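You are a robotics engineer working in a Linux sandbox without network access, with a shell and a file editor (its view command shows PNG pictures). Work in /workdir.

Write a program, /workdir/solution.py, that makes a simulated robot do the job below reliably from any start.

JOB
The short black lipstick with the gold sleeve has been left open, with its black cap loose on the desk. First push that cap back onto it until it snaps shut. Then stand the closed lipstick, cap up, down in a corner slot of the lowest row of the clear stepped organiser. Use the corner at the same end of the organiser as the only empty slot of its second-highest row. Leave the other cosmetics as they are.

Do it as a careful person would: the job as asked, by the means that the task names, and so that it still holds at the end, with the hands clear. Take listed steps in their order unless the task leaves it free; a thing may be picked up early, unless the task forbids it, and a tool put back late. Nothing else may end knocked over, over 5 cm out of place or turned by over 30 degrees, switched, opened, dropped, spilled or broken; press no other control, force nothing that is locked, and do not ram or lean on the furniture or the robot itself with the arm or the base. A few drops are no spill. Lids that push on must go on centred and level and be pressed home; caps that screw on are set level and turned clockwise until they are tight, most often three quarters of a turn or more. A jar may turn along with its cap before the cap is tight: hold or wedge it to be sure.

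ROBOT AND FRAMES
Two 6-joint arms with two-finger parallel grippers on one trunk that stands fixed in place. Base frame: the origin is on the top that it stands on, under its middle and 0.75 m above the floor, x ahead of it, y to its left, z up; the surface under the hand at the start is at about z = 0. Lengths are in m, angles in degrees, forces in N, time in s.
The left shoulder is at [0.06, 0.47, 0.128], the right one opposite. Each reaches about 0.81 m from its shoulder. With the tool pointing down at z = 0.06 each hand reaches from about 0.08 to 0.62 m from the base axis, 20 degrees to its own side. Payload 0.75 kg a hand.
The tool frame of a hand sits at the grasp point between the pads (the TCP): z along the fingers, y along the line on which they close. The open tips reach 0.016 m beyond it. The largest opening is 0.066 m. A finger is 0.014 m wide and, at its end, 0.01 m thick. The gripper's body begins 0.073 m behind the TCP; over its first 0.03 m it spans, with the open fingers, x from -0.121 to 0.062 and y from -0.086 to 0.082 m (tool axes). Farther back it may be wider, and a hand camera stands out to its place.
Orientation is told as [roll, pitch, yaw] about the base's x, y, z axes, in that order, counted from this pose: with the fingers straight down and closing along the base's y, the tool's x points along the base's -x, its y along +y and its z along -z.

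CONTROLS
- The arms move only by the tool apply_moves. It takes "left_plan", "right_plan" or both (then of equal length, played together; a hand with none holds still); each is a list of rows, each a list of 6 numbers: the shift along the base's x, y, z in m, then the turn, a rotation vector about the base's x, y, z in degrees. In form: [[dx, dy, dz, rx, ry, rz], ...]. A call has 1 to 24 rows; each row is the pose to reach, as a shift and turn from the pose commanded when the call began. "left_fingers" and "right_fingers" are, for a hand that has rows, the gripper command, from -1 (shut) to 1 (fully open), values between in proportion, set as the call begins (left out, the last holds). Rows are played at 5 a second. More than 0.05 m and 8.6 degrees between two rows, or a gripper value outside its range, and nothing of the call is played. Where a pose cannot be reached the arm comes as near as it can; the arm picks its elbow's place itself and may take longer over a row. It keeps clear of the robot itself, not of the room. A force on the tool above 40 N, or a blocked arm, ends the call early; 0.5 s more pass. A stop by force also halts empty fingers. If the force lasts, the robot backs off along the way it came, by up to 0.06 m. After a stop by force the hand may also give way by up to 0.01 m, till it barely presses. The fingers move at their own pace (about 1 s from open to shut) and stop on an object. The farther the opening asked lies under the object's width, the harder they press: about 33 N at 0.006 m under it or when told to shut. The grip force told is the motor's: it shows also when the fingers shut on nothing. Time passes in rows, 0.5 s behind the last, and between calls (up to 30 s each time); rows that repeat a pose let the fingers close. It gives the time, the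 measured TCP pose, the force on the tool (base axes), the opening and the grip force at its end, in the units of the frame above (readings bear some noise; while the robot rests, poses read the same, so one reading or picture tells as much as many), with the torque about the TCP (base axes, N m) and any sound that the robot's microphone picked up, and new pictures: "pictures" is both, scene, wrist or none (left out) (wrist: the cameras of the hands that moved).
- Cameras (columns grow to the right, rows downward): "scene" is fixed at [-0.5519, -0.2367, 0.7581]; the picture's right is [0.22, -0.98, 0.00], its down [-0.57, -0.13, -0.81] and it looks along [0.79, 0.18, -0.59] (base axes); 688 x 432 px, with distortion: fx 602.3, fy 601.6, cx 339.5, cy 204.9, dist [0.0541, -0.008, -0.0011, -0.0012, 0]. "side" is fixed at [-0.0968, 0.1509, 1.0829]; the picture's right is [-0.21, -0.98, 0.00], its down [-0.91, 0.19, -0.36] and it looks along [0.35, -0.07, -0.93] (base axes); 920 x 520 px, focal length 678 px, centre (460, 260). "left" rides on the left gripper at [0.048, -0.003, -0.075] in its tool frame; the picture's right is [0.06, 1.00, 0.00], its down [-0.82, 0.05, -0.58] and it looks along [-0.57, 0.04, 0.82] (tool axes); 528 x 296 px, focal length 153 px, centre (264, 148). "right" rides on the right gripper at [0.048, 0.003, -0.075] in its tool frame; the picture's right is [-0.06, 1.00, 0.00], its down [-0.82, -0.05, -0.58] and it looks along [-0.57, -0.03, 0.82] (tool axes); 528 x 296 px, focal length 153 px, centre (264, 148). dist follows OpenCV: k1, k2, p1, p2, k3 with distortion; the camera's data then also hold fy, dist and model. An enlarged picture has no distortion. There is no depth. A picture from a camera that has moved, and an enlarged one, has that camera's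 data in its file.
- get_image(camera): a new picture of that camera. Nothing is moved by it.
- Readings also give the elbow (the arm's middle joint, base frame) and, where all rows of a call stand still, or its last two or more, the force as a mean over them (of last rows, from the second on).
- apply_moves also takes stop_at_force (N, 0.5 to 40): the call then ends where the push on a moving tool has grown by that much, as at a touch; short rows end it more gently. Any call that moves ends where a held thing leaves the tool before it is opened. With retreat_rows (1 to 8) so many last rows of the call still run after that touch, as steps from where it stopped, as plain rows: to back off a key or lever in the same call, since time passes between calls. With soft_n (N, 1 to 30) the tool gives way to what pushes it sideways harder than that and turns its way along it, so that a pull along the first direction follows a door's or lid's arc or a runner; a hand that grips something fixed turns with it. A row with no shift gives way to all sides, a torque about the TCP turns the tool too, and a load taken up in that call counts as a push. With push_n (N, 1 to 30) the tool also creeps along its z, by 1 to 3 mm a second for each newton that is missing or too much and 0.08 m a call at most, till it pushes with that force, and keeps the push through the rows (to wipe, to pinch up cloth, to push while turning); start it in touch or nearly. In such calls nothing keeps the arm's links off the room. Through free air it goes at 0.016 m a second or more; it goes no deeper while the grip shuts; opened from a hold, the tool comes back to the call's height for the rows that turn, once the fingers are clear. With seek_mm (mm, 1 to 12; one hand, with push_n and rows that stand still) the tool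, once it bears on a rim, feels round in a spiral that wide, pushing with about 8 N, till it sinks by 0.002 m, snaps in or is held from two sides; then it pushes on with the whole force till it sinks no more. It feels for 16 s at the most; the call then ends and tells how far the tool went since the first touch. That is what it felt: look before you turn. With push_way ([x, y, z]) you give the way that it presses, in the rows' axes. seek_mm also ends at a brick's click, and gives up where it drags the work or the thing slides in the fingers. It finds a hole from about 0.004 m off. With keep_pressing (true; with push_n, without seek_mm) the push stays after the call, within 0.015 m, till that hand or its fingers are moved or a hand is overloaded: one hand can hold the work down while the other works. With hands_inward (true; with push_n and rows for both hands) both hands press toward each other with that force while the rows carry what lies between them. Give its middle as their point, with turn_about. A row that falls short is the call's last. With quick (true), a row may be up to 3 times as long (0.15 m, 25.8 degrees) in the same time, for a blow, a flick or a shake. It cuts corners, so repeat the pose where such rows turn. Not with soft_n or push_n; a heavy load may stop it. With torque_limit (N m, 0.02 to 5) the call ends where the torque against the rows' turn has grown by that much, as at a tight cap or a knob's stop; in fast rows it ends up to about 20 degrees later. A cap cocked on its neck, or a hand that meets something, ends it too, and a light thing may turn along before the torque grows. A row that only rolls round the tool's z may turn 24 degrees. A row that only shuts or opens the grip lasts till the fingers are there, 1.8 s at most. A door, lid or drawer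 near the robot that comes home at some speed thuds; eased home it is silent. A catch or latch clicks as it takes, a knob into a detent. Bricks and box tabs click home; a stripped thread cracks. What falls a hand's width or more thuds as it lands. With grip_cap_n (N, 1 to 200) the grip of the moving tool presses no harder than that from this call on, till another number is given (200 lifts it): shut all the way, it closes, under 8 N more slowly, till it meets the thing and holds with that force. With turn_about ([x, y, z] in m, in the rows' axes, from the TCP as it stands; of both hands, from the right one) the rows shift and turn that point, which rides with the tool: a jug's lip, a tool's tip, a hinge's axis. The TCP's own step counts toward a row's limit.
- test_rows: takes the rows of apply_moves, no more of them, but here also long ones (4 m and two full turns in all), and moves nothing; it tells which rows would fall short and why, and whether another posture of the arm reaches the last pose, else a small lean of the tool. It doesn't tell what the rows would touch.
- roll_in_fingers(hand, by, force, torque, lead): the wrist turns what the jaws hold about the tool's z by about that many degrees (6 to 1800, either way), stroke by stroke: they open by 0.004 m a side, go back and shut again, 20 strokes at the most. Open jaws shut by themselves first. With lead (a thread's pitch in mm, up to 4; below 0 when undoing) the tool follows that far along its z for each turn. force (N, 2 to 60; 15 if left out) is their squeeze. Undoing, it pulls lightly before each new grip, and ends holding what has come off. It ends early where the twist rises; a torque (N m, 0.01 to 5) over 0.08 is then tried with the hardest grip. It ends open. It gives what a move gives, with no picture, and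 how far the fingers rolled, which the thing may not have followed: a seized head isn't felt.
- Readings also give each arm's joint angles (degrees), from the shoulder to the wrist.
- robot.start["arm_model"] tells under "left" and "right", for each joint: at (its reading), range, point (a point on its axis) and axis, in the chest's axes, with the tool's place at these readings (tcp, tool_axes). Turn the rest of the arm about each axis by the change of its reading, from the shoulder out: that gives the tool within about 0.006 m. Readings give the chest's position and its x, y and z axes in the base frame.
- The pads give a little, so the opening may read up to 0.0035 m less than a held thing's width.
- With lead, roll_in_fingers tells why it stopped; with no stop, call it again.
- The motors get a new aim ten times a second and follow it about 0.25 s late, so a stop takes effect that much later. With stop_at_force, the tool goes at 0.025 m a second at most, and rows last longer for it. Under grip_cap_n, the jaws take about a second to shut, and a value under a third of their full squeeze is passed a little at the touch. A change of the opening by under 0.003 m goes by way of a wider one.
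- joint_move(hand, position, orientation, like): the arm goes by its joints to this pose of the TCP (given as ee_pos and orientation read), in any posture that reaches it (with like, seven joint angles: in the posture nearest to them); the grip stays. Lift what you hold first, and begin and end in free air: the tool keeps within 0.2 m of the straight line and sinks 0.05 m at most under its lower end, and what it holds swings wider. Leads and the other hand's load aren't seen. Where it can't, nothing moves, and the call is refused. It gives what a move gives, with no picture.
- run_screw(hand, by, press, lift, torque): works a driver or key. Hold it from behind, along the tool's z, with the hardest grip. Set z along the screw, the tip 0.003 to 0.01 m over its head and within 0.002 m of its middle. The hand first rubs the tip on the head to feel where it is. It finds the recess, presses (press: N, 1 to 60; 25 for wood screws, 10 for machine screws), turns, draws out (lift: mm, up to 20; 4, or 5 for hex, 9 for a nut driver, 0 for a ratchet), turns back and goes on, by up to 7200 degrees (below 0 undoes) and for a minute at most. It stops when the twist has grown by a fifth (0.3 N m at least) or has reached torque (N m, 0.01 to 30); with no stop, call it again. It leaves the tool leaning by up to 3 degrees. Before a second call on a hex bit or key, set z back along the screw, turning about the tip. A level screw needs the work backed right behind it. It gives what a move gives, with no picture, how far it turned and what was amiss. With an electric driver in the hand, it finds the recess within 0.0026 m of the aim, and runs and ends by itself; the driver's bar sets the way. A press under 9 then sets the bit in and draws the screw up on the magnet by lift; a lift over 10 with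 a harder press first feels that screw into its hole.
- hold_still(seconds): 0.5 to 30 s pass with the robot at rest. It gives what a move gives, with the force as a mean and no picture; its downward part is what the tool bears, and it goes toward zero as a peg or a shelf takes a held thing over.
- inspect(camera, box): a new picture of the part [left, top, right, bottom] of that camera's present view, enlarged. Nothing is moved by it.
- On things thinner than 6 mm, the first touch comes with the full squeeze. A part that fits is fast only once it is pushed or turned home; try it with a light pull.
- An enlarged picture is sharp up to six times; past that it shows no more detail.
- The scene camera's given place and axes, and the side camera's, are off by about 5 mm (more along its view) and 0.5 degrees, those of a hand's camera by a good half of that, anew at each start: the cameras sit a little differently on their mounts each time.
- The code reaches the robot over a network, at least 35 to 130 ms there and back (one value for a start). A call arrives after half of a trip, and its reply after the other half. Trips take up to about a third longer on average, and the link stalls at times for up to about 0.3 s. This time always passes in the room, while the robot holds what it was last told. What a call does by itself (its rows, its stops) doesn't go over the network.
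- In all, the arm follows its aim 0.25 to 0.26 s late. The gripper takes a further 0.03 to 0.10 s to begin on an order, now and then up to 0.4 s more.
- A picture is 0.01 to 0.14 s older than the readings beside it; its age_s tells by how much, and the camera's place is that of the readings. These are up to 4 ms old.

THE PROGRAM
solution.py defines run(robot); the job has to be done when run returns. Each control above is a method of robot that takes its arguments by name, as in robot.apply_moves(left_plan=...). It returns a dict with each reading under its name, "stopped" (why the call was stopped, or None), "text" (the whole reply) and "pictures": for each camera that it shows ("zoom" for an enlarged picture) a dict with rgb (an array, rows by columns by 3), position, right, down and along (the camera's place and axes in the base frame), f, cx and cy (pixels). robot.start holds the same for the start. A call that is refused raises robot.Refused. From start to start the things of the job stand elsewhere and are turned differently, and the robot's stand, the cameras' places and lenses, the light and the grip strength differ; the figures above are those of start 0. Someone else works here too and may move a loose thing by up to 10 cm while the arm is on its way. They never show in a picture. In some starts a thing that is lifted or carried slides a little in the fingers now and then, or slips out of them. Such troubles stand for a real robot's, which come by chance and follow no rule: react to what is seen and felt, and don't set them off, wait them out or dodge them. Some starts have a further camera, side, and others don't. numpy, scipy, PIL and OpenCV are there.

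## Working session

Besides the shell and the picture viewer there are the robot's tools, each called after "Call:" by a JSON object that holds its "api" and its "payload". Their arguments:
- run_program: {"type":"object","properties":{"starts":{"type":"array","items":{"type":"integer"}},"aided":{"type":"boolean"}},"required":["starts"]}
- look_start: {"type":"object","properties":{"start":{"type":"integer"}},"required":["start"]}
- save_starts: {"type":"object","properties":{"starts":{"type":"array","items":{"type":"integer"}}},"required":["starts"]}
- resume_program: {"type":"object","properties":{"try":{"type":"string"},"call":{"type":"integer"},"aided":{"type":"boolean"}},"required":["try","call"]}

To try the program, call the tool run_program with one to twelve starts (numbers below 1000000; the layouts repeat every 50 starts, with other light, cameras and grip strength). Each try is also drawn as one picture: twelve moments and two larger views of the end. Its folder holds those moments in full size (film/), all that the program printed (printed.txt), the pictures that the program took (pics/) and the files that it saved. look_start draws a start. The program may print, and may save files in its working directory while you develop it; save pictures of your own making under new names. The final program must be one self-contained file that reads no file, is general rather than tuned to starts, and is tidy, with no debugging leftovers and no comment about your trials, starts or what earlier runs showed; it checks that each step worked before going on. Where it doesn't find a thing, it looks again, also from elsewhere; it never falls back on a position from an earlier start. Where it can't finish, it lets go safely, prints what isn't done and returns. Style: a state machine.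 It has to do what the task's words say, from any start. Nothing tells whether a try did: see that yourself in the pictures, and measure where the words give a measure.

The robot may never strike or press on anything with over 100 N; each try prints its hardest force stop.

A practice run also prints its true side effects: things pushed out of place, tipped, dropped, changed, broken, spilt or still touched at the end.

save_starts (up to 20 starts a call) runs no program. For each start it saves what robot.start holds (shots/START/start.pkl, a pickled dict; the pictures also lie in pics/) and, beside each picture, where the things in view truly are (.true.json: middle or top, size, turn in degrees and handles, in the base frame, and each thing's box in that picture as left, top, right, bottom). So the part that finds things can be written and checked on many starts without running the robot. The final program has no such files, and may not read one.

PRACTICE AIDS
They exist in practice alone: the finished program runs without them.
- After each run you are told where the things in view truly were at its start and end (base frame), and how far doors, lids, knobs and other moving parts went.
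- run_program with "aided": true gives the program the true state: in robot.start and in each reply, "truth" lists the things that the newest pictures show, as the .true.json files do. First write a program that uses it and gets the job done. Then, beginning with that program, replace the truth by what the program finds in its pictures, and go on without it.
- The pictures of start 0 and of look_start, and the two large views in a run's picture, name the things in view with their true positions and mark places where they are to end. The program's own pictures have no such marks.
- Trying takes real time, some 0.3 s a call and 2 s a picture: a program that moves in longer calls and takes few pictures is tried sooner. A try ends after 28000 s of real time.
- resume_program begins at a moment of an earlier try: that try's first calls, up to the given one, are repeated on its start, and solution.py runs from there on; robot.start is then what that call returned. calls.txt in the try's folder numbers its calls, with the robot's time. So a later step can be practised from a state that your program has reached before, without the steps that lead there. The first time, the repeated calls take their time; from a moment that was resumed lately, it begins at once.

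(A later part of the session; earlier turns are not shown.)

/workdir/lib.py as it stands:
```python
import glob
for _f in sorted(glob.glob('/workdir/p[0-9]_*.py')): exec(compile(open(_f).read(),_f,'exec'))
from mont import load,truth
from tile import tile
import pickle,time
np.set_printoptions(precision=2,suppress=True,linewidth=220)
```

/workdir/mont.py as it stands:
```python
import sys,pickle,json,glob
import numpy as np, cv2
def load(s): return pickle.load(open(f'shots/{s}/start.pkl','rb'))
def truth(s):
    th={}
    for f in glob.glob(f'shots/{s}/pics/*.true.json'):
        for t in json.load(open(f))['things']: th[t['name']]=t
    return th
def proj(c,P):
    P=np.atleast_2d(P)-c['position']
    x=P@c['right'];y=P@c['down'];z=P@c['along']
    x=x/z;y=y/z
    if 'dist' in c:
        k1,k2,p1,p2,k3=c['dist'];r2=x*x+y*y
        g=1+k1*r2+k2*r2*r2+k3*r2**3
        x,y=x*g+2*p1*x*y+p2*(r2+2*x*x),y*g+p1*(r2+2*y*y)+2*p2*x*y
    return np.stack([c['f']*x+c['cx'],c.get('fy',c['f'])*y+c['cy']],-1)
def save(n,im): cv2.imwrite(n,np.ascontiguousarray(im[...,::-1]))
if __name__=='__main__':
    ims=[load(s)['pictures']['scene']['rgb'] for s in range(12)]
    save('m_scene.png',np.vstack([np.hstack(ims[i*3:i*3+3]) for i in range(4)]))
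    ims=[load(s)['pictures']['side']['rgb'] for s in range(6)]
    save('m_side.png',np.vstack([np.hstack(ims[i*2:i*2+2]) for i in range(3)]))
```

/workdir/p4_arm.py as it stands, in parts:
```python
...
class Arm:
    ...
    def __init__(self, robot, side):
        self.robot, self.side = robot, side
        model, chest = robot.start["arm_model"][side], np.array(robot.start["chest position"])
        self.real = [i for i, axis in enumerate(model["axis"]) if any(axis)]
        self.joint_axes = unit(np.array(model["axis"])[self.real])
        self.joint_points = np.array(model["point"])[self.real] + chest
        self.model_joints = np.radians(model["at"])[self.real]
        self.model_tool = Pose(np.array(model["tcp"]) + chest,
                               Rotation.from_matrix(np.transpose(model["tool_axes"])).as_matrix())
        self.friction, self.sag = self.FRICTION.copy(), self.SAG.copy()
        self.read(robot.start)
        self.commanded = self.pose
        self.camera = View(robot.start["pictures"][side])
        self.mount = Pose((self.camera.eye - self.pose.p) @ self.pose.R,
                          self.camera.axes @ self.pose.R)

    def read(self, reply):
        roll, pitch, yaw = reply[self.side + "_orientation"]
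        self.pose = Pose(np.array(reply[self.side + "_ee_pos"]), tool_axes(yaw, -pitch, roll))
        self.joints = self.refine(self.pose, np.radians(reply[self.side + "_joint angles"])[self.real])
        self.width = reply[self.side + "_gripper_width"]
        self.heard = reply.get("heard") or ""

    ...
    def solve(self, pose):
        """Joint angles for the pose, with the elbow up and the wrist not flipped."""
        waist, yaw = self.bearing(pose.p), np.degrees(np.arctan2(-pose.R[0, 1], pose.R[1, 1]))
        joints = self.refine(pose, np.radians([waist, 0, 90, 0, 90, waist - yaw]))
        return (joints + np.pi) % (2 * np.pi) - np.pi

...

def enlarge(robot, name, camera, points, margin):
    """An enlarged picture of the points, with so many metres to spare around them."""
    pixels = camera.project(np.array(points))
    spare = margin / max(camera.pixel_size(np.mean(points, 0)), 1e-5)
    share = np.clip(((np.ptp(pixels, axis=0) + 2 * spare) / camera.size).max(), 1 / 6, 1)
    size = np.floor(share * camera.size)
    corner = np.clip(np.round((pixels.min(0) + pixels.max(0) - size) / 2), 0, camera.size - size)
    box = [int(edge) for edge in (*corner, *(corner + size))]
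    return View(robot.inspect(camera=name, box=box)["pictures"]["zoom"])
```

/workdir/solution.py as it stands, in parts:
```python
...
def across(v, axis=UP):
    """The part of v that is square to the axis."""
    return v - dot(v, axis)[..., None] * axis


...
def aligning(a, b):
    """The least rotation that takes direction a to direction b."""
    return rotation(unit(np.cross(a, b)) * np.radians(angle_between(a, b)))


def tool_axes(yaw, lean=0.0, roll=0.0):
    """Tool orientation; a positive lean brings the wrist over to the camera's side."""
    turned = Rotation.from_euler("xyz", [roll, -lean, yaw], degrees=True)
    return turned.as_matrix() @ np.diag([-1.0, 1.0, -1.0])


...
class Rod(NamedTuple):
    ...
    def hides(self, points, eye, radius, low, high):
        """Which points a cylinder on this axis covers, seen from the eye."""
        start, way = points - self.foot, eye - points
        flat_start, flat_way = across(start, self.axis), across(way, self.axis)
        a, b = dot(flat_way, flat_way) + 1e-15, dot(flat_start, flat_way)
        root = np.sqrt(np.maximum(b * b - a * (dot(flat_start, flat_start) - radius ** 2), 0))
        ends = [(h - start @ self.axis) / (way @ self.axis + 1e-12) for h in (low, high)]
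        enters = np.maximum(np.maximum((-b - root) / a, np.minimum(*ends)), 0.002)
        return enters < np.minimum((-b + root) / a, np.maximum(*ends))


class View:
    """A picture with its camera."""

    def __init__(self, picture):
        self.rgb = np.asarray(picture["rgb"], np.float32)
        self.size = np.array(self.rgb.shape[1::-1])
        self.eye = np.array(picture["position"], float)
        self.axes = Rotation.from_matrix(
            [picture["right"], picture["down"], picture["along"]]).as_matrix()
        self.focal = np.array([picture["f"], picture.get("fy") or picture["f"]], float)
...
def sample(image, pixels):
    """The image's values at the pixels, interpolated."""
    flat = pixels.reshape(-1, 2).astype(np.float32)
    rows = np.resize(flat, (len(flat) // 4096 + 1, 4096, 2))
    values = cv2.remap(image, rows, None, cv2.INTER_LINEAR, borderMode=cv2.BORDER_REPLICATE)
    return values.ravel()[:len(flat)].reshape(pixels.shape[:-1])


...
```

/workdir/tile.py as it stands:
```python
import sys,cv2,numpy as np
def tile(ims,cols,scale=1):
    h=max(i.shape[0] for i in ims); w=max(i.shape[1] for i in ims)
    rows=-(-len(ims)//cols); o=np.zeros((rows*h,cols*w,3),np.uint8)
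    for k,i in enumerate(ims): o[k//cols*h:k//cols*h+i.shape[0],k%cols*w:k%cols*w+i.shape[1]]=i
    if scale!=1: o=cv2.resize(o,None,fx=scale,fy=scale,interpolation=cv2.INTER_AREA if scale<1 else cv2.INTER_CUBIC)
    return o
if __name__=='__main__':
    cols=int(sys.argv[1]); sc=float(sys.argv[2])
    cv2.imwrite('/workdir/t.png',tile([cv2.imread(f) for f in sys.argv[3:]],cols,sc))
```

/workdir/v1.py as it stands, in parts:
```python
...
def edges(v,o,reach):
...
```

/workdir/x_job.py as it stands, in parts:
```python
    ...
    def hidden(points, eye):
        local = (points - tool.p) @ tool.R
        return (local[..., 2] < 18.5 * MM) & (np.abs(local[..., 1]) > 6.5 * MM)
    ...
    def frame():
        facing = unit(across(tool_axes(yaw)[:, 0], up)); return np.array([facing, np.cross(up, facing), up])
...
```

View /workdir/t.png

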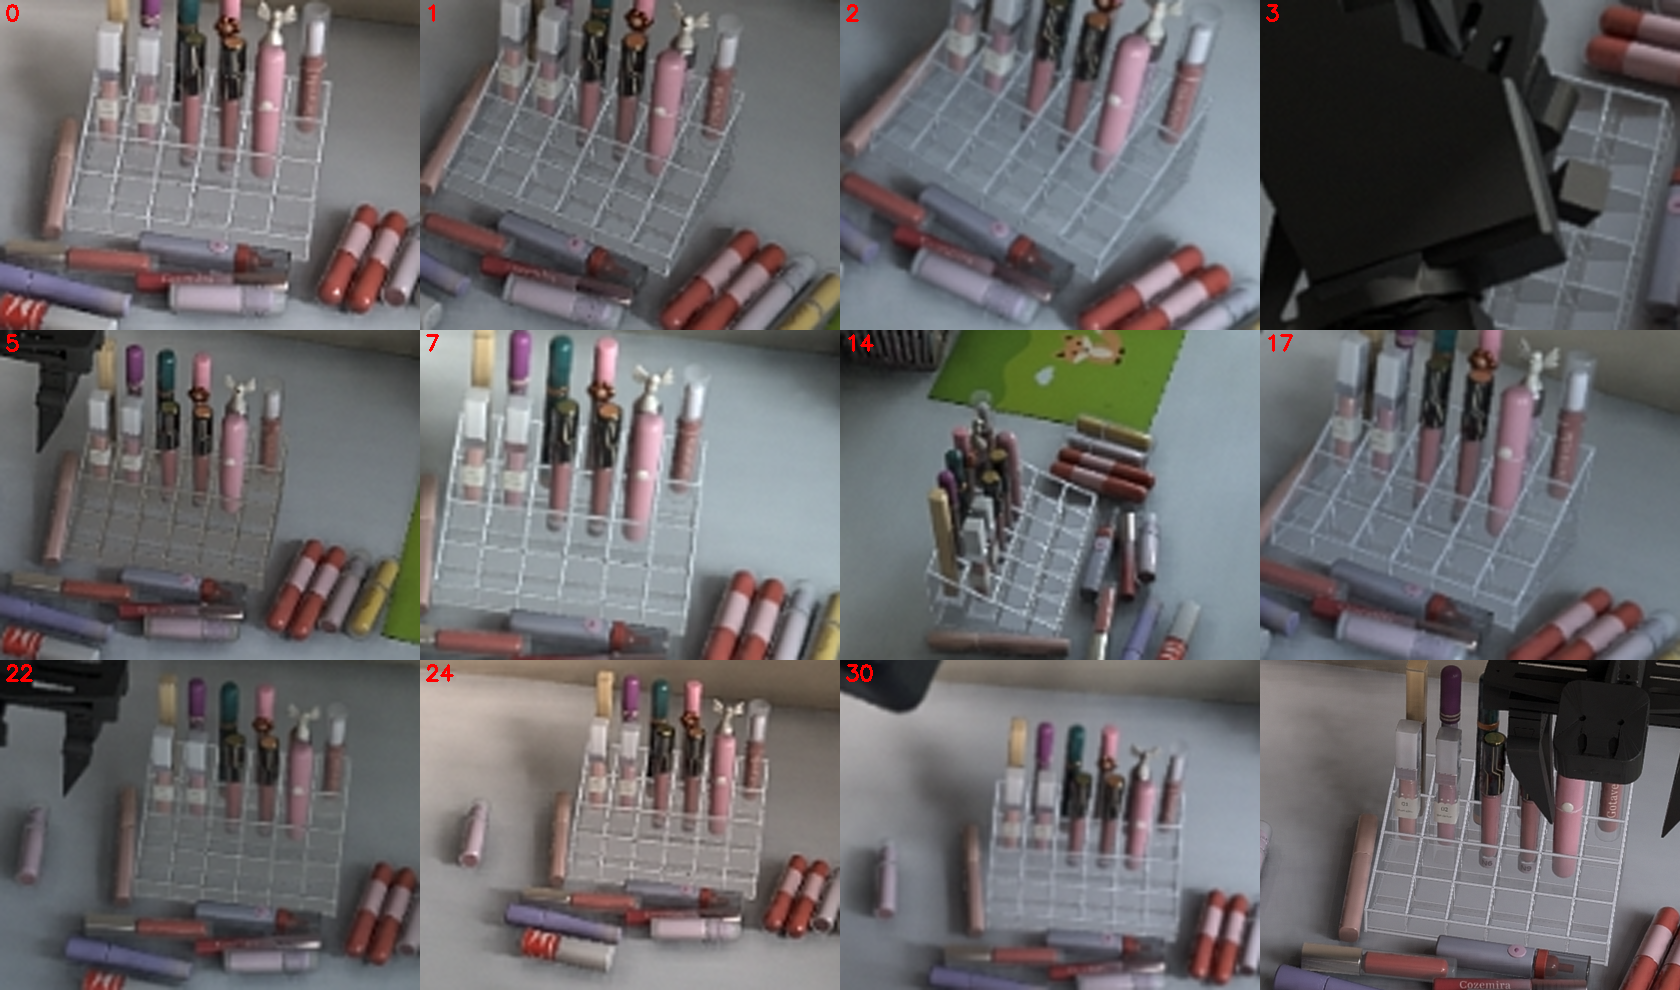

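```bash
cd /workdir; cat > p0_head.py <<'E'
"""Caps the open black lipstick and stands it in the organiser, with the right arm."""
from typing import NamedTuple

import cv2
import numpy as np
from scipy.ndimage import gaussian_filter1d
from scipy.spatial.transform import Rotation

MM = 0.001
UP = np.array([0.0, 0.0, 1.0])

# The lipstick and its cap.
BODY_RADIUS = 9.7 * MM
BASE_HEIGHT = 28 * MM
OPEN_HEIGHT = 50 * MM
CAP_HEIGHT = 41 * MM
CLOSED_HEIGHT = BASE_HEIGHT + CAP_HEIGHT

# The organiser: the rims of its slots form one sloping grid.
ROWS, COLUMNS = 4, 6
ROW_PITCH = 25.7 * MM
COLUMN_PITCH = 25.9 * MM
FRONT_RIM = 19 * MM
ROW_RISE = 13.3 * MM
SLOT_FLOOR = 3 * MM

E
cat > p1_geo.py <<'E'

# ---------------------------------------------------------------- geometry

def norm(v):
    return np.linalg.norm(v, axis=-1)


def unit(v):
    return v / np.maximum(norm(v), 1e-12)[..., None]


def dot(a, b):
    return (a * b).sum(-1)


def across(v, axis=UP):
    """The part of v that is square to the axis."""
    return v - dot(v, axis)[..., None] * axis


def rotation(vector):
    return Rotation.from_rotvec(vector).as_matrix()


def turn_between(start, end):
    return Rotation.from_matrix(end @ start.T).as_rotvec()


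def angle_between(a, b):
    return np.degrees(np.arctan2(norm(np.cross(a, b)), a @ b))


def aligning(a, b):
    """The least rotation that takes direction a to direction b."""
    return rotation(unit(np.cross(a, b)) * np.radians(angle_between(a, b)))


def tool_axes(yaw, lean=0.0, roll=0.0):
    """Tool orientation; a positive lean brings the wrist over to the camera's side."""
    turned = Rotation.from_euler("xyz", [roll, -lean, yaw], degrees=True)
    return turned.as_matrix() @ np.diag([-1.0, 1.0, -1.0])


class Pose(NamedTuple):
    """A place and axes (as columns). A thing's place is the middle of its foot, its axis is z."""
    p: np.ndarray
    R: np.ndarray = np.eye(3)

    @property
    def axis(self):
        return self.R[:, 2]

    def at(self, height):
        return self.p + height * self.axis

    def shifted(self, by):
        return Pose(self.p + by, self.R)

    def local(self, points):
        return (points - self.p) @ self.R

    def world(self, points):
        return self.p + points @ self.R.T

    def into(self, frame):
        return Pose(frame.local(self.p), frame.R.T @ self.R)

    def out_of(self, frame):
        return Pose(frame.world(self.p), frame.R @ self.R)

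    def hides(self, points, eye, radius, low, high):
        """Which points a cylinder on this axis covers, seen from the eye."""
        start, way = points - self.p, eye - points
        flat_start, flat_way = across(start, self.axis), across(way, self.axis)
        a, b = dot(flat_way, flat_way) + 1e-15, dot(flat_start, flat_way)
        root = np.sqrt(np.maximum(b * b - a * (dot(flat_start, flat_start) - radius ** 2), 0))
        ends = [(h - start @ self.axis) / (way @ self.axis + 1e-12) for h in (low, high)]
        enters = np.maximum(np.maximum((-b - root) / a, np.minimum(*ends)), 0.002)
        return enters < np.minimum((-b + root) / a, np.maximum(*ends))


# ---------------------------------------------------------------- pictures

class View:
    """A picture with its camera."""

    def __init__(self, picture):
        rgb = np.asarray(picture["rgb"], np.float32)
        self.grey = rgb.mean(2)
        self.gold = rgb[..., 0] - rgb[..., 2]
        self.size = np.array(rgb.shape[1::-1])
        self.eye = np.array(picture["position"], float)
        self.axes = Rotation.from_matrix(
            [picture["right"], picture["down"], picture["along"]]).as_matrix()
        self.focal = np.array([picture["f"], picture.get("fy") or picture["f"]], float)
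        self.centre = np.array([picture["cx"], picture["cy"]]) - 0.5
        self.distortion = picture.get("dist")

    def project(self, points):
        local = (points - self.eye) @ self.axes.T
        flat = local[..., :2] / np.maximum(local[..., 2:], 1e-3)
        if self.distortion is not None:
            k1, k2, p1, p2, k3 = self.distortion
            r2 = np.minimum(dot(flat, flat), 4.0)[..., None]
            gain = 1 + r2 * (k1 + r2 * (k2 + r2 * k3)) + 2 * (flat @ [p2, p1])[..., None]
            flat = flat * gain + r2 * np.array([p2, p1])
        return flat * self.focal + self.centre

    def shows(self, pixels, margin=3):
        return ((pixels > margin) & (pixels < self.size - 1 - margin)).all(-1)

    def pixel_size(self, point):
        return max((point - self.eye) @ self.axes[2], 0.01) / self.focal[0]


def sample(image, pixels):
    """The image's values at the pixels, interpolated."""
    flat = pixels.reshape(-1, 2).astype(np.float32)
    rows = np.resize(flat, (len(flat) // 4096 + 1, 4096, 2))
    values = cv2.remap(image, rows, None, cv2.INTER_LINEAR, borderMode=cv2.BORDER_REPLICATE)
    return values.ravel()[:len(flat)].reshape(pixels.shape[:-1])


def enlarge(robot, name, camera, points, margin):
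    """An enlarged picture of the points, with so many metres to spare around them."""
    pixels = camera.project(np.array(points))
    spare = margin / camera.pixel_size(np.mean(points, 0))
    share = np.clip(((np.ptp(pixels, axis=0) + 2 * spare) / camera.size).max(), 1 / 6, 1)
    size = np.floor(share * camera.size)
    corner = np.clip(np.round((pixels.min(0) + pixels.max(0) - size) / 2), 0, camera.size - size)
    box = [int(edge) for edge in (*corner, *(corner + size))]
    return View(robot.inspect(camera=name, box=box)["pictures"]["zoom"])


def edge_offsets(view, model, points, tangents, normals, reach):
    """Per point: pixels to the model's nearest edge, pixels per metre that way, and a weight."""
    pixels = view.project(points)
    along = unit(view.project(points + 1e-4 * tangents) - pixels)
    out = along[:, ::-1] * [1, -1]
    scale = dot(view.project(points + 1e-4 * normals) - pixels, out) / 1e-4
    out *= np.sign(scale)[:, None]
    steps = np.arange(-reach - 8, reach + 8.01, 0.5)
    grid = (pixels[:, None, None] + steps[:, None, None] * out[:, None, None]
            + np.array([[-1.5], [0], [1.5]]) * along[:, None, None])
    strength = model.strength(view, grid, view.pixel_size(points.mean(0)))
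    peaks = (strength >= np.roll(strength, 1, 1)) & (strength >= np.roll(strength, -1, 1))
    merit = peaks * strength * np.exp(-0.5 * (steps / reach) ** 2)
    rows, best = np.arange(len(points)), np.where(np.abs(steps) > reach, -1e9, merit).argmax(1)
    before, top, after = (strength[rows, best + k] for k in (-1, 0, 1))
    fine = 0.5 * (before - after) / np.minimum(before - 2 * top + after, -1e-6)
    weight = np.minimum(top, 1) * (peaks[rows, best] & (top > 0.17) & view.shows(pixels))
    return steps[best] + 0.5 * np.clip(fine, -1, 1), np.abs(scale), weight


def fit(view, model, guess, hidden=None, slack=2 * MM, tilt=10.0):
    """Fits the model's edges to the picture's. Gives its pose and the share of edges that agree.

    slack is how far off the guess may be in the picture, tilt how stiffly its axes are held.
    """
    pose = guess
    prior = np.diag([1e4] * 3 + [np.radians(tilt) ** -2] * 3)
    for reach in [*np.geomspace(max(slack / view.pixel_size(guess.p), 2.0), 2.0, 5), 2.0]:
        points, tangents, normals, seen = model.outline(pose, view.eye)
        offsets, scale, weight = edge_offsets(view, model, points, tangents, normals, reach)
        seen = seen & view.shows(view.project(points))
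        if hidden:
            seen &= ~hidden(points, view.eye)
        jacobian = np.c_[normals, np.cross(points - pose.p, normals)] * scale[:, None]
        pull = prior @ np.r_[guess.p - pose.p, turn_between(pose.R, guess.R)]
        step = np.zeros(6)
        for _ in range(6):
            trust = weight * seen / (1 + ((offsets - jacobian @ step) / (0.2 * reach)) ** 2)
            step = np.linalg.solve(jacobian.T @ (jacobian * trust[:, None]) + prior,
                                   jacobian.T @ (trust * offsets) + pull)
        pose = Pose(pose.p + step[:3], rotation(step[3:]) @ pose.R)
    agree = seen & (weight > 0) & (np.abs(offsets - jacobian @ step) < 1.2)
    return pose, agree.sum() / max(seen.sum(), 0.3 * len(seen))

E
cat > p2_round.py <<'E'

# ---------------------------------------------------------------- the cap and the lipstick

DARK, BRIGHT, GOLD = (1, 0), (-1, 0), (0, -1)  # how grey and gold change outward over an edge


class Round:
    """The visible edges of a round thing, seen from beyond its top.

    Each edge is (part, radius, height or span of heights, rounding, contrast), in mm. The part
    is the near or the far arc of a circle, or the two sides of a cylinder. The core is a
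    narrower cylinder on the same axis that hides some of the edges.
    """

    def __init__(self, height, edges, core=None):
        self.height, self.core = height, core
        rows = []
        for part, radius, span, rounding, contrast in edges:
            heights = np.resize(np.linspace(np.min(span), np.max(span), 16), 32)
            for t, z in zip(np.linspace(0, 1, 32), heights):
                share, turn = {"near": (1.9 * t - 0.95, 0),
                               "far": (1 - 2 * t, 2 * np.pi * t),
                               "side": (np.sign(t - 0.5), 0)}[part]
                rows.append((part == "side", share, turn,
                             radius * MM, z * MM, rounding * MM, *contrast))
        self.table = np.array(rows)

    def outline(self, pose, eye, pick=slice(None)):
        """Edge points, tangents, outward normals and visibility; pose.p may hold many places."""
        side, share, turn, radius, height, rounding = self.table[pick, :6].T[..., None]
        foot, axis = pose.p[..., None, :], pose.axis
        toward = across(eye - foot, axis)
        bearing = share * np.arccos(np.minimum(radius / norm(toward)[..., None], 1)) + turn
        outward = np.cos(bearing) * unit(toward) + np.sin(bearing) * np.cross(axis, unit(toward))
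        points = foot + radius * outward + height * axis
        tangents = np.where(side > 0, axis, np.cross(axis, outward))
        normals = unit(np.cross(tangents, points - eye))
        normals *= np.sign(dot(normals, outward))[..., None]
        points = points + rounding * normals
        seen = np.ones(points.shape[:-1], bool)
        if self.core:
            covered = Pose(foot, pose.R).hides(points, eye, *self.core)
            seen = ~(covered & (radius[:, 0] > self.core[0]))
        return points, tangents, normals, seen

    def strength(self, view, grid, pixel_size):
        """How strong an edge of the right contrast each line of samples crosses."""
        profile = sum(self.table[:, [6 + k]] * sample(image, grid).mean(2)
                      for k, image in enumerate((view.grey, view.gold)))
        return gaussian_filter1d(profile, 1.4, axis=1, order=1) / 6

    def likeness(self, view, poses, gap, hidden):
        """How well the picture shows the thing at each place, by the contrast over its outline."""
        pick = slice(2, None, 4)
        points, _, normals, seen = self.outline(poses, view.eye, pick)
        inner, outer = view.project(points - gap * normals), view.project(points + gap * normals)
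        blur = max(0.3 * gap / view.pixel_size(poses.p.mean(0)), 0.4)
        grey = cv2.GaussianBlur(np.log(view.grey + 12), (0, 0), blur) / 0.6
        gold = cv2.GaussianBlur(view.gold / (view.grey + 12), (0, 0), blur) / 0.25
        step = sum(self.table[pick, 6 + k] * (sample(image, outer) - sample(image, inner))
                   for k, image in enumerate((grey, gold)))
        if hidden:
            seen &= ~hidden(points, view.eye)
        return dot(np.clip(step, -1, 1), seen & view.shows(outer)) / np.maximum(seen.sum(-1), 12)

    def search(self, view, guess, radius, hidden=None, count=1):
        """The likeliest poses within the radius of a guess, moved over the desk; best first."""
        gap = max(2.2 * MM, 1.3 * view.pixel_size(guess.p))
        steps = np.arange(-radius, radius, 0.6 * gap)
        feet = guess.p + np.stack(np.meshgrid(steps, steps, [0.0]), -1).reshape(-1, 3)
        toward = unit(across(view.eye - feet, guess.axis))
        body, aside = feet + 10 * MM * guess.axis + 7 * MM * toward, np.cross(guess.axis, toward)
        pixels = view.project(body + np.array([0, -15 * MM, 15 * MM])[:, None, None] * aside)
        middle, left, right = sample(view.grey, pixels) + 12
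        feet = feet[(middle < 0.65 * np.maximum(left, right)) & view.shows(pixels[0])]
        if not len(feet):
            return []
        scores = self.likeness(view, Pose(feet, guess.R), gap, hidden)
        found = []
        while len(found) < count and scores.max() > 0.55:
            distance = norm(feet - feet[scores.argmax()])
            weights = (distance < 2 * gap) * np.maximum(scores - scores.max() + 0.08, 0)
            found.append(Pose(weights @ feet / weights.sum(), guess.R))
            scores[distance < 2 * BODY_RADIUS] = 0
        return found


CAP = Round(CAP_HEIGHT, [("near", 9.4, 0.3, 0.3, DARK),
                         ("side", 9.7, (2, 39), 0, DARK),
                         ("far", 8.45, 39.7, 1.25, DARK)])
OPEN = Round(OPEN_HEIGHT, [("near", 8.3, 1.7, 1.4, DARK),
                           ("side", 9.7, (3, 27), 0, DARK),
                           ("far", 8.9, 27.1, 0.8, DARK),
                           ("near", 7.65, 28, 0, BRIGHT),
                           ("side", 7.45, (33, 49), 0, GOLD),
                           ("far", 7.2, 49.5, 0.4, GOLD)],
             core=(8.2 * MM, BASE_HEIGHT, OPEN_HEIGHT))
CLOSED = Round(CLOSED_HEIGHT, [("near", 8.3, 1.7, 1.4, DARK),
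                               ("side", 9.7, (3, 27), 0, DARK),
                               ("side", 9.7, (30, 67), 0, DARK),
                               ("far", 8.45, 67.7, 1.25, DARK)])

E
cat > p3_org.py <<'E'

# ---------------------------------------------------------------- the organiser

def rim_points(rows, columns):
    """Points on the plane of the rims, in the organiser's frame, by row and column lines.

    That frame lies on the desk under the middle of the front rim, with x toward the back.
    """
    rows, columns = (grid.ravel() for grid in np.meshgrid(rows, columns))
    return np.c_[rows * ROW_PITCH, (columns - COLUMNS / 2) * COLUMN_PITCH, FRONT_RIM + rows * ROW_RISE]


class Rims:
    """Stretches of the organiser's rims, which show as thin bright lines."""

    def __init__(self, lengthwise, rising):
        self.points = np.vstack([lengthwise, rising])
        self.tangents = np.repeat([[0, 1, 0], unit(np.array([ROW_PITCH, 0, ROW_RISE]))],
                                  [len(lengthwise), len(rising)], axis=0)

    def outline(self, pose, eye):
        points, tangents = pose.world(self.points), self.tangents @ pose.R.T
        return points, tangents, unit(np.cross(tangents, points - eye)), np.ones(len(points), bool)

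    def strength(self, view, grid, pixel_size):
        """How much brighter each sample is than both of its sides."""
        width = np.clip(2 * MM / pixel_size, 1.5, 7.0)
        profile = gaussian_filter1d(np.log(sample(view.grey, grid).mean(2) + 12), 0.7 * width, axis=1)
        sides = [np.roll(profile, way * int(round(2 * width)), 1) for way in (-1, 1)]
        lift = profile - np.mean(sides, 0)
        return lift * (profile > np.maximum(*sides)) / 0.12


def inner_steps(count):
    """Places along a line of so many slots that keep off the crossings."""
    return (np.arange(count)[:, None] + np.linspace(0.18, 0.82, 5)).ravel()


LOW_RIMS = Rims(rim_points(range(3), inner_steps(COLUMNS)),
                rim_points(inner_steps(2), range(COLUMNS + 1)))


def search_organiser(view, centre, radius, yaws, heights=(0.0,), cell=1.6 * MM):
    """The pose on the desk that best puts the lower rims on bright lines, and its score."""
    lines = np.vstack([rim_points(range(3), np.arange(0.25, COLUMNS, 0.5)),
                       rim_points([0.25, 0.75, 1.25, 1.75, 2.25], range(COLUMNS + 1))])
    gaps = np.vstack([rim_points([0.25, 0.75, 1.25, 1.75], np.arange(0.5, COLUMNS)),
                      rim_points(range(3), [-0.5, COLUMNS + 0.5]),
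                      rim_points([-0.75], range(COLUMNS + 1))])
    template = np.vstack([lines, gaps])
    weights = np.r_[np.full(len(lines), 1 / len(lines)), np.full(len(gaps), -1 / len(gaps))]

    pixel = view.pixel_size(centre)
    smooth = cv2.GaussianBlur(np.log(view.grey + 12), (0, 0), max(0.5 * MM / pixel, 0.5))
    window = np.ones((2 * max(int(3 * MM / pixel), 2) + 1,) * 2, np.uint8)
    bright = np.clip(cv2.morphologyEx(smooth, cv2.MORPH_TOPHAT, window) / 0.1, 0, 1)
    bright = cv2.GaussianBlur(bright, (0, 0), max(cell / pixel, 0.5))

    span, border = int(radius / cell), int(norm(template[:, :2]).max() / cell) + 2
    steps = np.arange(-span - border, span + border + 1) * cell
    desk = centre + np.stack(np.broadcast_arrays(steps[:, None], steps, 0.0), -1)
    best = (0.0, None)
    for height in heights:
        layers = {}
        for z in set(template[:, 2]):
            pixels = view.project(desk + (height + z) * UP)
            layers[z] = sample(bright, pixels) * view.shows(pixels)
        for yaw in yaws:
            axes = rotation(np.radians(yaw) * UP)
            corners = np.round(template @ axes.T / cell).astype(int) + border
            score = np.zeros((2 * span + 1,) * 2, np.float32)
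            for (i, j, _), z, weight in zip(corners, template[:, 2], weights):
                score = cv2.scaleAdd(layers[z][i:i + 2 * span + 1, j:j + 2 * span + 1], weight, score)
            if score.max() > best[0]:
                i, j = np.unravel_index(score.argmax(), score.shape)
                best = (score.max(), Pose(desk[i + border, j + border] + height * UP, axes))
    return best


def slots_look_empty(view, organiser, row):
    """For each slot of the row: how much shows of the rim that a thing in it would hide."""
    shares = []
    for column in range(COLUMNS):
        along = np.linspace(0.12, 0.88, 14)
        rims = Rims(rim_points([row, row + 1], column + along),
                    rim_points(row + along, [column, column + 1]))
        points, tangents, normals, _ = rims.outline(organiser, view.eye)
        slot = Pose(organiser.world(rim_points(row + 0.5, column + 0.5)[0]), organiser.R)
        behind = slot.hides(points, view.eye, 5 * MM, -0.01, 0.05)
        behind &= (points - slot.p) @ across(view.eye - slot.p) < 0
        reach = max(0.8 * MM / view.pixel_size(slot.p), 1.0)
        shown = edge_offsets(view, rims, points, tangents, normals, reach)[2]
        shares.append(shown[behind].sum() / max(behind.sum(), 3))
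    return np.array(shares)

E
python3 - <<'E'
s=open('/workdir/p4_arm.py').read()
s=s[:s.index("\ndef enlarge")]
open('/workdir/p4_arm.py','w').write(s)
E
cat > t2.py <<'E'
from lib import *
import json,sys
def slot(s):
    for f in glob.glob(f'shots/{s}/pics/*.true.json'):
        j=json.load(open(f))
        for k,v in j.items():
            if isinstance(v,list):
                for t in v:
                    if 'slot' in str(t.get('name')): return np.array(t['top'])
for s in range(int(sys.argv[1]),40,2):
    d=load(s); line=f'{s:2d}'; sl=slot(s)
    for cam in ('scene',):
        v=View(d['pictures'][cam]); t=time.time()
        sc,o=search_organiser(v,np.array([.3,-.2,0]),.3,np.arange(-180,180,3))
        o2,sh=fit(v,LOW_RIMS,o,tilt=1)
        e=lambda o:(o.world(rim_points(.5,.5)[0]*[1,1,0])-sl*[1,1,0])*1000 if sl is not None else None
        line+=f' | {sc:.2f} {e(o)} yaw {np.degrees(np.arctan2(o.R[1,0],o.R[0,0])):.0f} fit {sh:.2f} {e(o2)} {slots_look_empty(v,o2,2)}'
    print(line,'%.1f'%(time.time()-t))
E
(OMP_NUM_THREADS=1 python3 t2.py 0 > o0.txt &  OMP_NUM_THREADS=1 python3 t2.py 1 > o1.txt; wait); sort -n o0.txt o1.txt
```

```text
 0 | 0.37 [ -0.35 -12.75   0.  ] yaw 0 fit 0.93 [  7.28 -12.28  -5.84] [1.   0.   0.54 0.42 0.   0.  ] 2.1
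 1 | 0.41 [-9.95 11.25  0.  ] yaw 0 fit 0.98 [-8.08 11.16 -1.34] [0.95 0.9  0.41 0.38 0.04 0.12] 2.2
 2 | 0.36 [ 75.55 150.26   0.  ] yaw -153 fit 0.34 [ 74.96 148.82   3.27] [0.17 0.   0.11 0.   0.27 0.08] 2.3
 3 | 0.28 [-31.63 -93.62   0.  ] yaw 15 fit 0.28 [-33.37 -94.62  -5.64] [0.09 0.33 0.   0.   0.06 0.06] 2.2
 4 | 0.41 [-14.75   3.25   0.  ] yaw 0 fit 0.97 [-8.71  4.82 -4.72] [1.   0.   0.53 0.55 0.39 0.26] 2.3
 5 | 0.32 [146.45 158.25   0.  ] yaw -174 fit 0.41 [144.58 157.97   1.99] [0.   0.   0.   0.34 0.   0.  ] 2.2
 6 | 0.36 [152.75 170.43   0.  ] yaw -144 fit 0.41 [152.74 170.22  -1.19] [0.   0.   0.35 0.27 0.36 0.  ] 2.3
 7 | 0.41 [ 4.85 12.85  0.  ] yaw 0 fit 0.96 [ 2.77 12.13  2.22] [0.98 0.08 0.95 0.94 0.   0.04] 2.4
 8 | 0.40 [6.05 3.65 0.  ] yaw 0 fit 0.99 [5.25 3.53 1.  ] [1.   0.06 0.44 0.46 0.06 0.44] 2.4
 9 | 0.37 [28.62 -8.79  0.  ] yaw 3 fit 0.89 [27.13 -7.27 -0.56] [0.03 0.   0.15 0.08 0.   0.  ] 2.5
10 | 0.33 [-6.75 -1.15  0.  ] yaw 0 fit 0.88 [-5.85 -1.66 -1.59] [0.81 0.   0.05 0.41 0.   0.  ] 2.2
11 | 0.38 [-3.55  0.05  0.  ] yaw 0 fit 1.00 [-2.04  0.6  -1.79] [1.   0.04 0.3  0.44 0.45 0.18] 2.3
12 | 0.29 [-6.75 11.25  0.  ] yaw 0 fit 0.97 [-1.89  9.9  -3.09] [1.   0.   0.57 0.78 0.   0.  ] 2.2
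13 | 0.37 [-3.55  4.85  0.  ] yaw 0 fit 0.91 [-1.45  6.7  -1.93] [0.96 0.   0.33 0.08 0.52 0.29] 2.0
14 | 0.45 [-5.15 12.85  0.  ] yaw 0 fit 1.00 [-3.04  7.31 -8.71] [0.1  0.   0.39 0.49 0.23 0.1 ] 2.2
15 | 0.32 [84.24  6.27  0.  ] yaw -3 fit 0.50 [79.54  5.07  2.85] [0.   0.55 0.   0.   0.   0.03] 2.3
16 | 0.37 [-19.55   0.05   0.  ] yaw 0 fit 0.87 [-11.71   3.31  -6.14] [0.91 0.   0.14 0.04 0.03 0.  ] 2.0
17 | 0.39 [ 46.32 144.33   0.  ] yaw -156 fit 0.42 [ 43.42 143.64   0.08] [0.47 0.   0.11 0.03 0.   1.  ] 2.0
18 | 0.35 [-11.55   1.65   0.  ] yaw 0 fit 0.84 [-8.51  3.68 -4.96] [0.98 0.87 0.54 0.77 0.04 0.12] 1.9
19 | 0.35 [10.85  1.65  0.  ] yaw 0 fit 0.97 [ 8.85  2.27 -0.42] [0.78 0.   0.1  0.05 0.48 0.24] 2.2
20 | 0.37 [-6.75 11.25  0.  ] yaw 0 fit 0.91 [-2.74 13.67 -3.46] [0.93 0.   0.13 0.05 0.   0.  ] 1.9
21 | 0.42 [17.25  6.45  0.  ] yaw 0 fit 0.94 [12.64  5.65  1.6 ] [0.86 0.   0.03 0.05 0.32 0.  ] 2.0
22 | 0.36 [-13.15   3.65   0.  ] yaw 0 fit 0.94 [-5.28  3.52 -8.96] [1.   0.82 0.1  1.   0.03 0.2 ] 2.4
23 | 0.34 [ -6.35 -18.75   0.  ] yaw 0 fit 0.88 [ -2.63 -19.42  -3.31] [0.93 0.   0.42 0.48 0.   0.  ] 2.5
24 | 0.39 [ 2.85 -1.15  0.  ] yaw 0 fit 0.96 [ 3.91 -1.88 -0.56] [1.   0.   0.6  0.72 0.   0.  ] 2.8
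25 | 0.37 [4.45 3.25 0.  ] yaw 0 fit 0.95 [ 5.03  5.1  -1.69] [0.95 0.   0.   0.13 0.   0.  ] 3.0
26 | 0.36 [-5.15  0.05  0.  ] yaw 0 fit 0.91 [ 2.55  3.76 -5.89] [0.99 0.   0.2  0.24 0.   0.  ] 2.8
27 | 0.35 [15.65 -5.95  0.  ] yaw 0 fit 0.89 [15.42 -7.04  1.27] [0.   0.   0.37 0.39 0.   0.  ] 3.0
28 | 0.49 [ -8.35 -12.75   0.  ] yaw 0 fit 1.00 [ -0.96 -10.32  -7.86] [0.92 0.72 0.33 0.2  0.07 0.03] 2.6
29 | 0.39 [-13.15   1.65   0.  ] yaw 0 fit 0.99 [-9.32  6.43 -8.32] [0.71 0.   0.33 0.   0.04 0.1 ] 2.8
30 | 0.39 [52.85 -2.75  0.  ] yaw 0 fit 0.75 [48.1  -4.11  6.99] [0.   0.16 0.78 0.   0.   0.  ] 2.7
31 | 0.37 [  3.25 -10.75   0.  ] yaw 0 fit 1.00 [ 5.35 -9.85 -2.7 ] [1.   0.18 0.41 0.82 0.   0.  ] 2.7
32 | 0.43 [-0.35 -7.95  0.  ] yaw 0 fit 1.00 [ 4.71 -8.12 -3.09] [1.   0.04 0.53 0.42 0.   0.  ] 2.9
33 | 0.41 [-8.35  3.25  0.  ] yaw 0 fit 1.00 [-3.59  3.1  -4.14] [1.   0.11 0.54 0.47 0.58 0.  ] 2.3
34 | 0.41 [180.05 167.85   0.  ] yaw -174 fit 0.40 [178.94 171.45   1.82] [0.   0.03 0.   0.09 0.   0.  ] 2.6
35 | 0.42 [-9.55 -4.75  0.  ] yaw 0 fit 0.95 [-4.35 -3.15 -5.06] [0.93 0.2  0.22 0.42 0.05 0.07] 2.6
36 | 0.43 [-22.96   9.07   0.  ] yaw -3 fit 0.94 [-12.87   7.49  -6.21] [1.   0.04 0.45 0.44 0.22 0.  ] 2.6
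37 | 0.33 [119.99 118.14   0.  ] yaw 174 fit 0.25 [122.09 115.96   0.18] [0.   0.   0.41 0.47 0.2  0.  ] 2.1
38 | 0.44 [22.45  4.85  0.  ] yaw 0 fit 0.73 [18.28  3.3   4.15] [0.03 0.03 0.72 0.94 0.18 0.26] 2.1
39 | 0.47 [-3.15 -7.55  0.  ] yaw 0 fit 1.00 [-3.33 -8.35  0.1 ] [0.94 0.07 0.52 0.5  0.73 0.47] 2.3
```

```bash
cd /workdir; cat > p3_org.py <<'E'

# ---------------------------------------------------------------- the organiser

def rim_points(rows, columns):
    """Points on the plane of the rims, in the organiser's frame, by row and column lines.

    That frame lies on the desk under the middle of the front rim, with x toward the back.
    """
    rows, columns = (grid.ravel() for grid in np.meshgrid(rows, columns))
    return np.c_[rows * ROW_PITCH, (columns - COLUMNS / 2) * COLUMN_PITCH, FRONT_RIM + rows * ROW_RISE]


def between_lines(first, last):
    """Places along a line of slots that keep off the crossings."""
    return (np.arange(first, last)[:, None] + np.linspace(0.18, 0.82, 5)).ravel()


class Rims:
    """Stretches of the organiser's rims, which show as thin bright lines."""

    def __init__(self, lengthwise, rising):
        self.points = np.vstack([lengthwise, rising])
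        self.tangents = np.repeat([[0, 1, 0], unit(np.array([ROW_PITCH, 0, ROW_RISE]))],
                                  [len(lengthwise), len(rising)], axis=0)

    def outline(self, pose, eye):
        points, tangents = pose.world(self.points), self.tangents @ pose.R.T
        return points, tangents, unit(np.cross(tangents, points - eye)), np.ones(len(points), bool)

    def strength(self, view, grid, pixel_size):
        """How much brighter each sample is than both of its sides."""
        width = np.clip(2 * MM / pixel_size, 1.5, 7.0)
        profile = gaussian_filter1d(np.log(sample(view.grey, grid).mean(2) + 12), 0.7 * width, axis=1)
        sides = [np.roll(profile, way * int(round(2 * width)), 1) for way in (-1, 1)]
        return (profile - np.mean(sides, 0)) * (profile > np.maximum(*sides)) / 0.12

    def showing(self, view, pose):
        """For each point, how clearly the picture has a line there."""
        reach = max(0.8 * MM / view.pixel_size(pose.p), 1.0)
        return edge_offsets(view, self, *self.outline(pose, view.eye)[:3], reach)[2]


LOW_RIMS = Rims(rim_points(range(3), between_lines(0, COLUMNS)),
                rim_points(between_lines(0, 2), range(COLUMNS + 1)))
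NO_RIMS = (Rims(rim_points([-1], between_lines(0, COLUMNS)),
                rim_points(between_lines(-1, 0), range(COLUMNS + 1))),
           Rims(rim_points(range(3), between_lines(-1, 0)), rim_points(between_lines(0, 2), [-1])),
           Rims(rim_points(range(3), between_lines(COLUMNS, COLUMNS + 1)),
                rim_points(between_lines(0, 2), [COLUMNS + 1])))


def grid_candidates(view, centre, radius, yaws, heights, count=12, cell=1.6 * MM):
    """Poses on the desk that put the lower rims on bright lines and the slots between them."""
    lines = np.vstack([rim_points(range(3), np.arange(0.25, COLUMNS, 0.5)),
                       rim_points([0.25, 0.75, 1.25, 1.75], range(COLUMNS + 1))])
    gaps = rim_points([0.25, 0.75, 1.25, 1.75], np.arange(0.5, COLUMNS))
    template = np.vstack([lines, gaps])
    weights = np.r_[np.full(len(lines), 1 / len(lines)), np.full(len(gaps), -1 / len(gaps))]

    pixel = view.pixel_size(centre)
    smooth = cv2.GaussianBlur(np.log(view.grey + 12), (0, 0), max(0.5 * MM / pixel, 0.5))
    window = np.ones((2 * max(int(3 * MM / pixel), 2) + 1,) * 2, np.uint8)
    bright = np.clip(cv2.morphologyEx(smooth, cv2.MORPH_TOPHAT, window) / 0.08, 0, 1)
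    bright = cv2.GaussianBlur(bright, (0, 0), max(0.7 * cell / pixel, 0.5))

    size, border = 2 * int(radius / cell) + 1, int(norm(template[:, :2]).max() / cell) + 2
    steps = (np.arange(size + 2 * border) - size // 2 - border) * cell
    desk = centre + np.stack(np.broadcast_arrays(steps[:, None], steps, 0.0), -1)
    found = []
    for height in heights:
        layers = {}
        for z in set(template[:, 2]):
            pixels = view.project(desk + (height + z) * UP)
            layers[z] = sample(bright, pixels) * view.shows(pixels)
        for yaw in yaws:
            axes = rotation(np.radians(yaw) * UP)
            corners = np.round(template @ axes.T / cell).astype(int) + border
            score = np.zeros((size, size), np.float32)
            for (i, j, _), z, weight in zip(corners, template[:, 2], weights):
                score = cv2.scaleAdd(layers[z][i:i + size, j:j + size], weight, score)
            peaks = (score == cv2.dilate(score, np.ones((9, 9)))) & (score > max(0.7 * score.max(), 0.1))
            found += [(score[i, j], Pose(desk[i + border, j + border] + height * UP, axes))
                      for i, j in np.argwhere(peaks)]
    chosen = []
    for _, pose in sorted(found, key=lambda entry: -entry[0]):
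        if all(norm(pose.p - other.p) > 12 * MM for other in chosen):
            chosen.append(pose)
        if len(chosen) == count:
            break
    return chosen


def find_organiser(view, centre, radius, yaws, heights=(0.0,), tilt=1.0, hidden=None):
    """The organiser's pose: where its grid fits and goes no farther than it should. Or None."""
    best, least = None, 0.5
    for guess in grid_candidates(view, centre, radius, yaws, heights):
        pose, share = fit(view, LOW_RIMS, guess, hidden, slack=3 * MM, tilt=tilt)
        share *= view.shows(view.project(pose.world(LOW_RIMS.points))).mean()
        merit = share - 0.5 * max(rims.showing(view, pose).mean() for rims in NO_RIMS)
        if merit > least:
            best, least = pose, merit
    return best


def looks_empty(view, organiser, row, column):
    """How much shows of the part of a slot's rim that a thing standing in it would hide."""
    along = np.linspace(0.12, 0.88, 14)
    rims = Rims(rim_points([row, row + 1], column + along),
                rim_points(row + along, [column, column + 1]))
    points = organiser.world(rims.points)
    slot = Pose(organiser.world(rim_points(row + 0.5, column + 0.5)[0]), organiser.R)
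    behind = slot.hides(points, view.eye, 5 * MM, -0.01, 0.05)
    behind &= (points - slot.p) @ across(view.eye - slot.p) < 0
    return rims.showing(view, organiser)[behind].sum() / max(behind.sum(), 3)

E
cat > t2.py <<'E'
from lib import *
import json,sys
def slot(s):
    for f in glob.glob(f'shots/{s}/pics/*.true.json'):
        j=json.load(open(f))
        for k,v in j.items():
            if isinstance(v,list):
                for t in v:
                    if 'slot' in str(t.get('name')): return np.array(t['top'])
if __name__=='__main__':
  for s in range(int(sys.argv[1]),40,2):
    d=load(s); line=f'{s:2d}'; sl=slot(s)
    for cam in sys.argv[2:]:
        v=View(d['pictures'][cam]); t=time.time(); res=[]
        for n,g in enumerate(grid_candidates(v,np.array([.3,-.2,0]),.3,np.arange(-180,180,3),(0.,))):
            o,sh=fit(v,LOW_RIMS,g,slack=3*MM,tilt=1); no=max(r.showing(v,o).mean() for r in NO_RIMS)
            res.append((sh-.5*no,sh,no,n,o))
        res.sort(key=lambda r:-r[0])
        e=lambda o:(o.world(rim_points(.5,.5)[0]*[1,1,0])-sl*[1,1,0])*1000
        for m,sh,no,n,o in res[:2]: line+=f' | #{n} {m:.2f} ({sh:.2f},{no:.2f}) {e(o).round(0)}'
        line+=f' {np.array([looks_empty(v,res[0][4],2,c) for c in (0,5)])}'
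    print(line,'%.1f'%(time.time()-t))
E
(OMP_NUM_THREADS=1 python3 t2.py 0 scene > o0.txt &  OMP_NUM_THREADS=1 python3 t2.py 1 scene > o1.txt; wait); sort -n o0.txt o1.txt
```

```text
 0 | #2 0.79 (0.93,0.28) [  7. -12.  -6.] | #7 0.55 (0.67,0.24) [-31. -14.  -8.] [1. 0.] 2.1
 1 | #1 0.95 (0.99,0.09) [-3. 13. -6.] | #9 0.60 (0.65,0.11) [-42.   7.  -4.] [0.92 0.04] 1.9
 2 | #9 0.78 (0.82,0.07) [4. 6. 1.] | #7 0.62 (0.84,0.45) [35.  8. 10.] [0.64 0.  ] 1.9
 3 | #3 0.53 (0.69,0.32) [-1. -5.  2.] | #1 0.41 (0.64,0.47) [ -1. -30.   2.] [0.1  0.43] 1.8
 4 | #2 0.85 (0.97,0.24) [-9.  5. -5.] | #3 0.58 (0.94,0.71) [24.  6.  4.] [1.   0.26] 1.9
 5 | #0 0.45 (0.55,0.20) [233. 308.  -2.] | #7 0.39 (0.49,0.22) [-21.   6.  -1.] [0.21 0.06] 1.7
 6 | #3 0.68 (0.81,0.26) [4. 9. 3.] | #0 0.40 (0.44,0.07) [190. 181.  -1.] [0.73 0.  ] 1.8
 7 | #0 0.89 (0.96,0.13) [ 3. 12.  2.] | #1 0.62 (0.91,0.58) [32. 13. 12.] [0.98 0.04] 1.7
 8 | #0 0.90 (0.99,0.19) [5. 4. 1.] | #1 0.63 (0.91,0.56) [42.  4.  8.] [1.   0.44] 1.7
 9 | #9 0.79 (0.90,0.23) [-13.  -8.  -3.] | #0 0.64 (0.89,0.51) [27. -7. -0.] [0.98 0.  ] 1.8
10 | #3 0.79 (0.88,0.16) [-6. -2. -1.] | #5 0.64 (0.81,0.35) [27. -0.  6.] [0.82 0.  ] 1.7
11 | #1 0.68 (0.79,0.23) [-39.  -3.  -4.] | #3 0.42 (0.72,0.60) [-41. -29.  -5.] [0. 0.] 1.7
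12 | #0 0.91 (0.97,0.14) [-2. 10. -3.] | #3 0.67 (0.88,0.43) [31. 11.  5.] [1. 0.] 2.0
13 | #9 0.78 (0.87,0.18) [-8.  5.  2.] | #2 0.48 (0.54,0.12) [-40.   1.  -5.] [0.96 0.  ] 1.8
14 | #0 0.87 (1.00,0.27) [-3.  7. -9.] | #3 0.42 (0.88,0.92) [ -3. -17.  -8.] [0.1 0.1] 1.9
15 | #10 0.38 (0.48,0.21) [79.  5.  3.] | #6 0.29 (0.41,0.25) [ 80. -21.   2.] [0. 0.] 1.9
16 | #8 0.80 (0.92,0.24) [ -6.   5. -11.] | #2 0.59 (0.88,0.58) [21.  6.  2.] [0.87 0.  ] 1.9
17 | #10 0.77 (0.84,0.14) [-20.   5.  -4.] | #11 0.57 (0.88,0.61) [27. 11. -4.] [0.87 0.  ] 1.9
18 | #4 0.62 (0.90,0.56) [26.  6. -0.] | #9 0.54 (0.58,0.09) [-43.  -1.  -6.] [0.   0.26] 1.9
19 | #11 0.54 (0.63,0.18) [-27.  -4.  -4.] | #7 0.36 (0.49,0.27) [ 62. 141.   7.] [0. 0.] 1.8
20 | #2 0.81 (0.91,0.20) [-3. 14. -3.] | #11 0.40 (0.57,0.35) [10. 14.  1.] [0.93 0.  ] 1.9
21 | #1 0.92 (0.94,0.05) [13.  6.  2.] | #7 0.59 (0.85,0.52) [55. 11.  5.] [0.86 0.  ] 2.0
22 | #0 0.88 (0.94,0.11) [-5.  4. -9.] | #4 0.66 (0.90,0.48) [27.  4. -3.] [1.  0.2] 1.9
23 | #3 0.76 (0.88,0.24) [ -3. -19.  -3.] | #11 0.63 (0.89,0.51) [ 25. -19.   9.] [0.93 0.  ] 1.9
24 | #1 0.81 (0.96,0.30) [ 4. -2. -1.] | #3 0.57 (0.88,0.61) [38. -1.  6.] [1. 0.] 1.8
25 | #8 0.85 (0.94,0.19) [ 5.  5. -1.] | #2 0.60 (0.68,0.16) [15.  6.  1.] [0.95 0.  ] 1.9
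26 | #10 0.56 (0.90,0.69) [40.  7. -1.] | #3 0.52 (0.61,0.17) [-38.  -2.  -7.] [0.31 0.14] 1.8
27 | #0 0.65 (0.89,0.49) [15. -7.  1.] | #5 0.52 (0.68,0.33) [-1. -7. -4.] [0. 0.] 1.9
28 | #0 0.93 (1.00,0.14) [ -1. -10.  -8.] | #7 0.63 (0.69,0.12) [-40. -16.  -5.] [0.92 0.03] 1.9
29 | #0 0.96 (0.99,0.06) [-9.  7. -9.] | #11 0.55 (0.62,0.13) [-39.   0.  -8.] [0.7 0.1] 1.9
30 | #2 0.75 (0.88,0.25) [31. -5.  6.] | #0 0.64 (0.77,0.26) [51. -4.  7.] [0.1  0.26] 2.0
31 | #0 0.97 (1.00,0.07) [  5. -10.  -3.] | #1 0.67 (0.93,0.51) [ 32. -10.  10.] [1. 0.] 1.9
32 | #0 0.91 (1.00,0.18) [ 7. -8. -5.] | #1 0.58 (0.91,0.66) [36. -7.  6.] [1. 0.] 2.2
33 | #0 0.86 (1.00,0.29) [-4.  3. -4.] | #3 0.54 (0.94,0.82) [28.  3.  5.] [1. 0.] 2.0
34 | #9 0.89 (0.94,0.09) [11. 17.  2.] | #0 0.68 (0.91,0.47) [47. 19.  5.] [0.95 0.31] 2.0
35 | #0 0.89 (0.95,0.13) [-4. -3. -5.] | #11 0.58 (0.64,0.11) [-43.  -8.  -4.] [0.93 0.07] 1.9
36 | #1 0.82 (0.94,0.24) [-10.   7.  -8.] | #0 0.62 (0.92,0.60) [21.  8.  1.] [0.99 0.  ] 1.9
37 | #11 0.66 (0.81,0.30) [-3. -7. -1.] | #0 0.48 (0.59,0.22) [ 78. 121.   6.] [0.91 0.  ] 1.9
38 | #5 0.96 (1.00,0.08) [2. 3. 0.] | #0 0.62 (0.78,0.30) [23.  4.  0.] [0.9  0.15] 1.8
39 | #0 0.91 (1.00,0.19) [-3. -8.  0.] | #1 0.62 (0.94,0.63) [29. -9.  9.] [0.94 0.47] 1.9
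```

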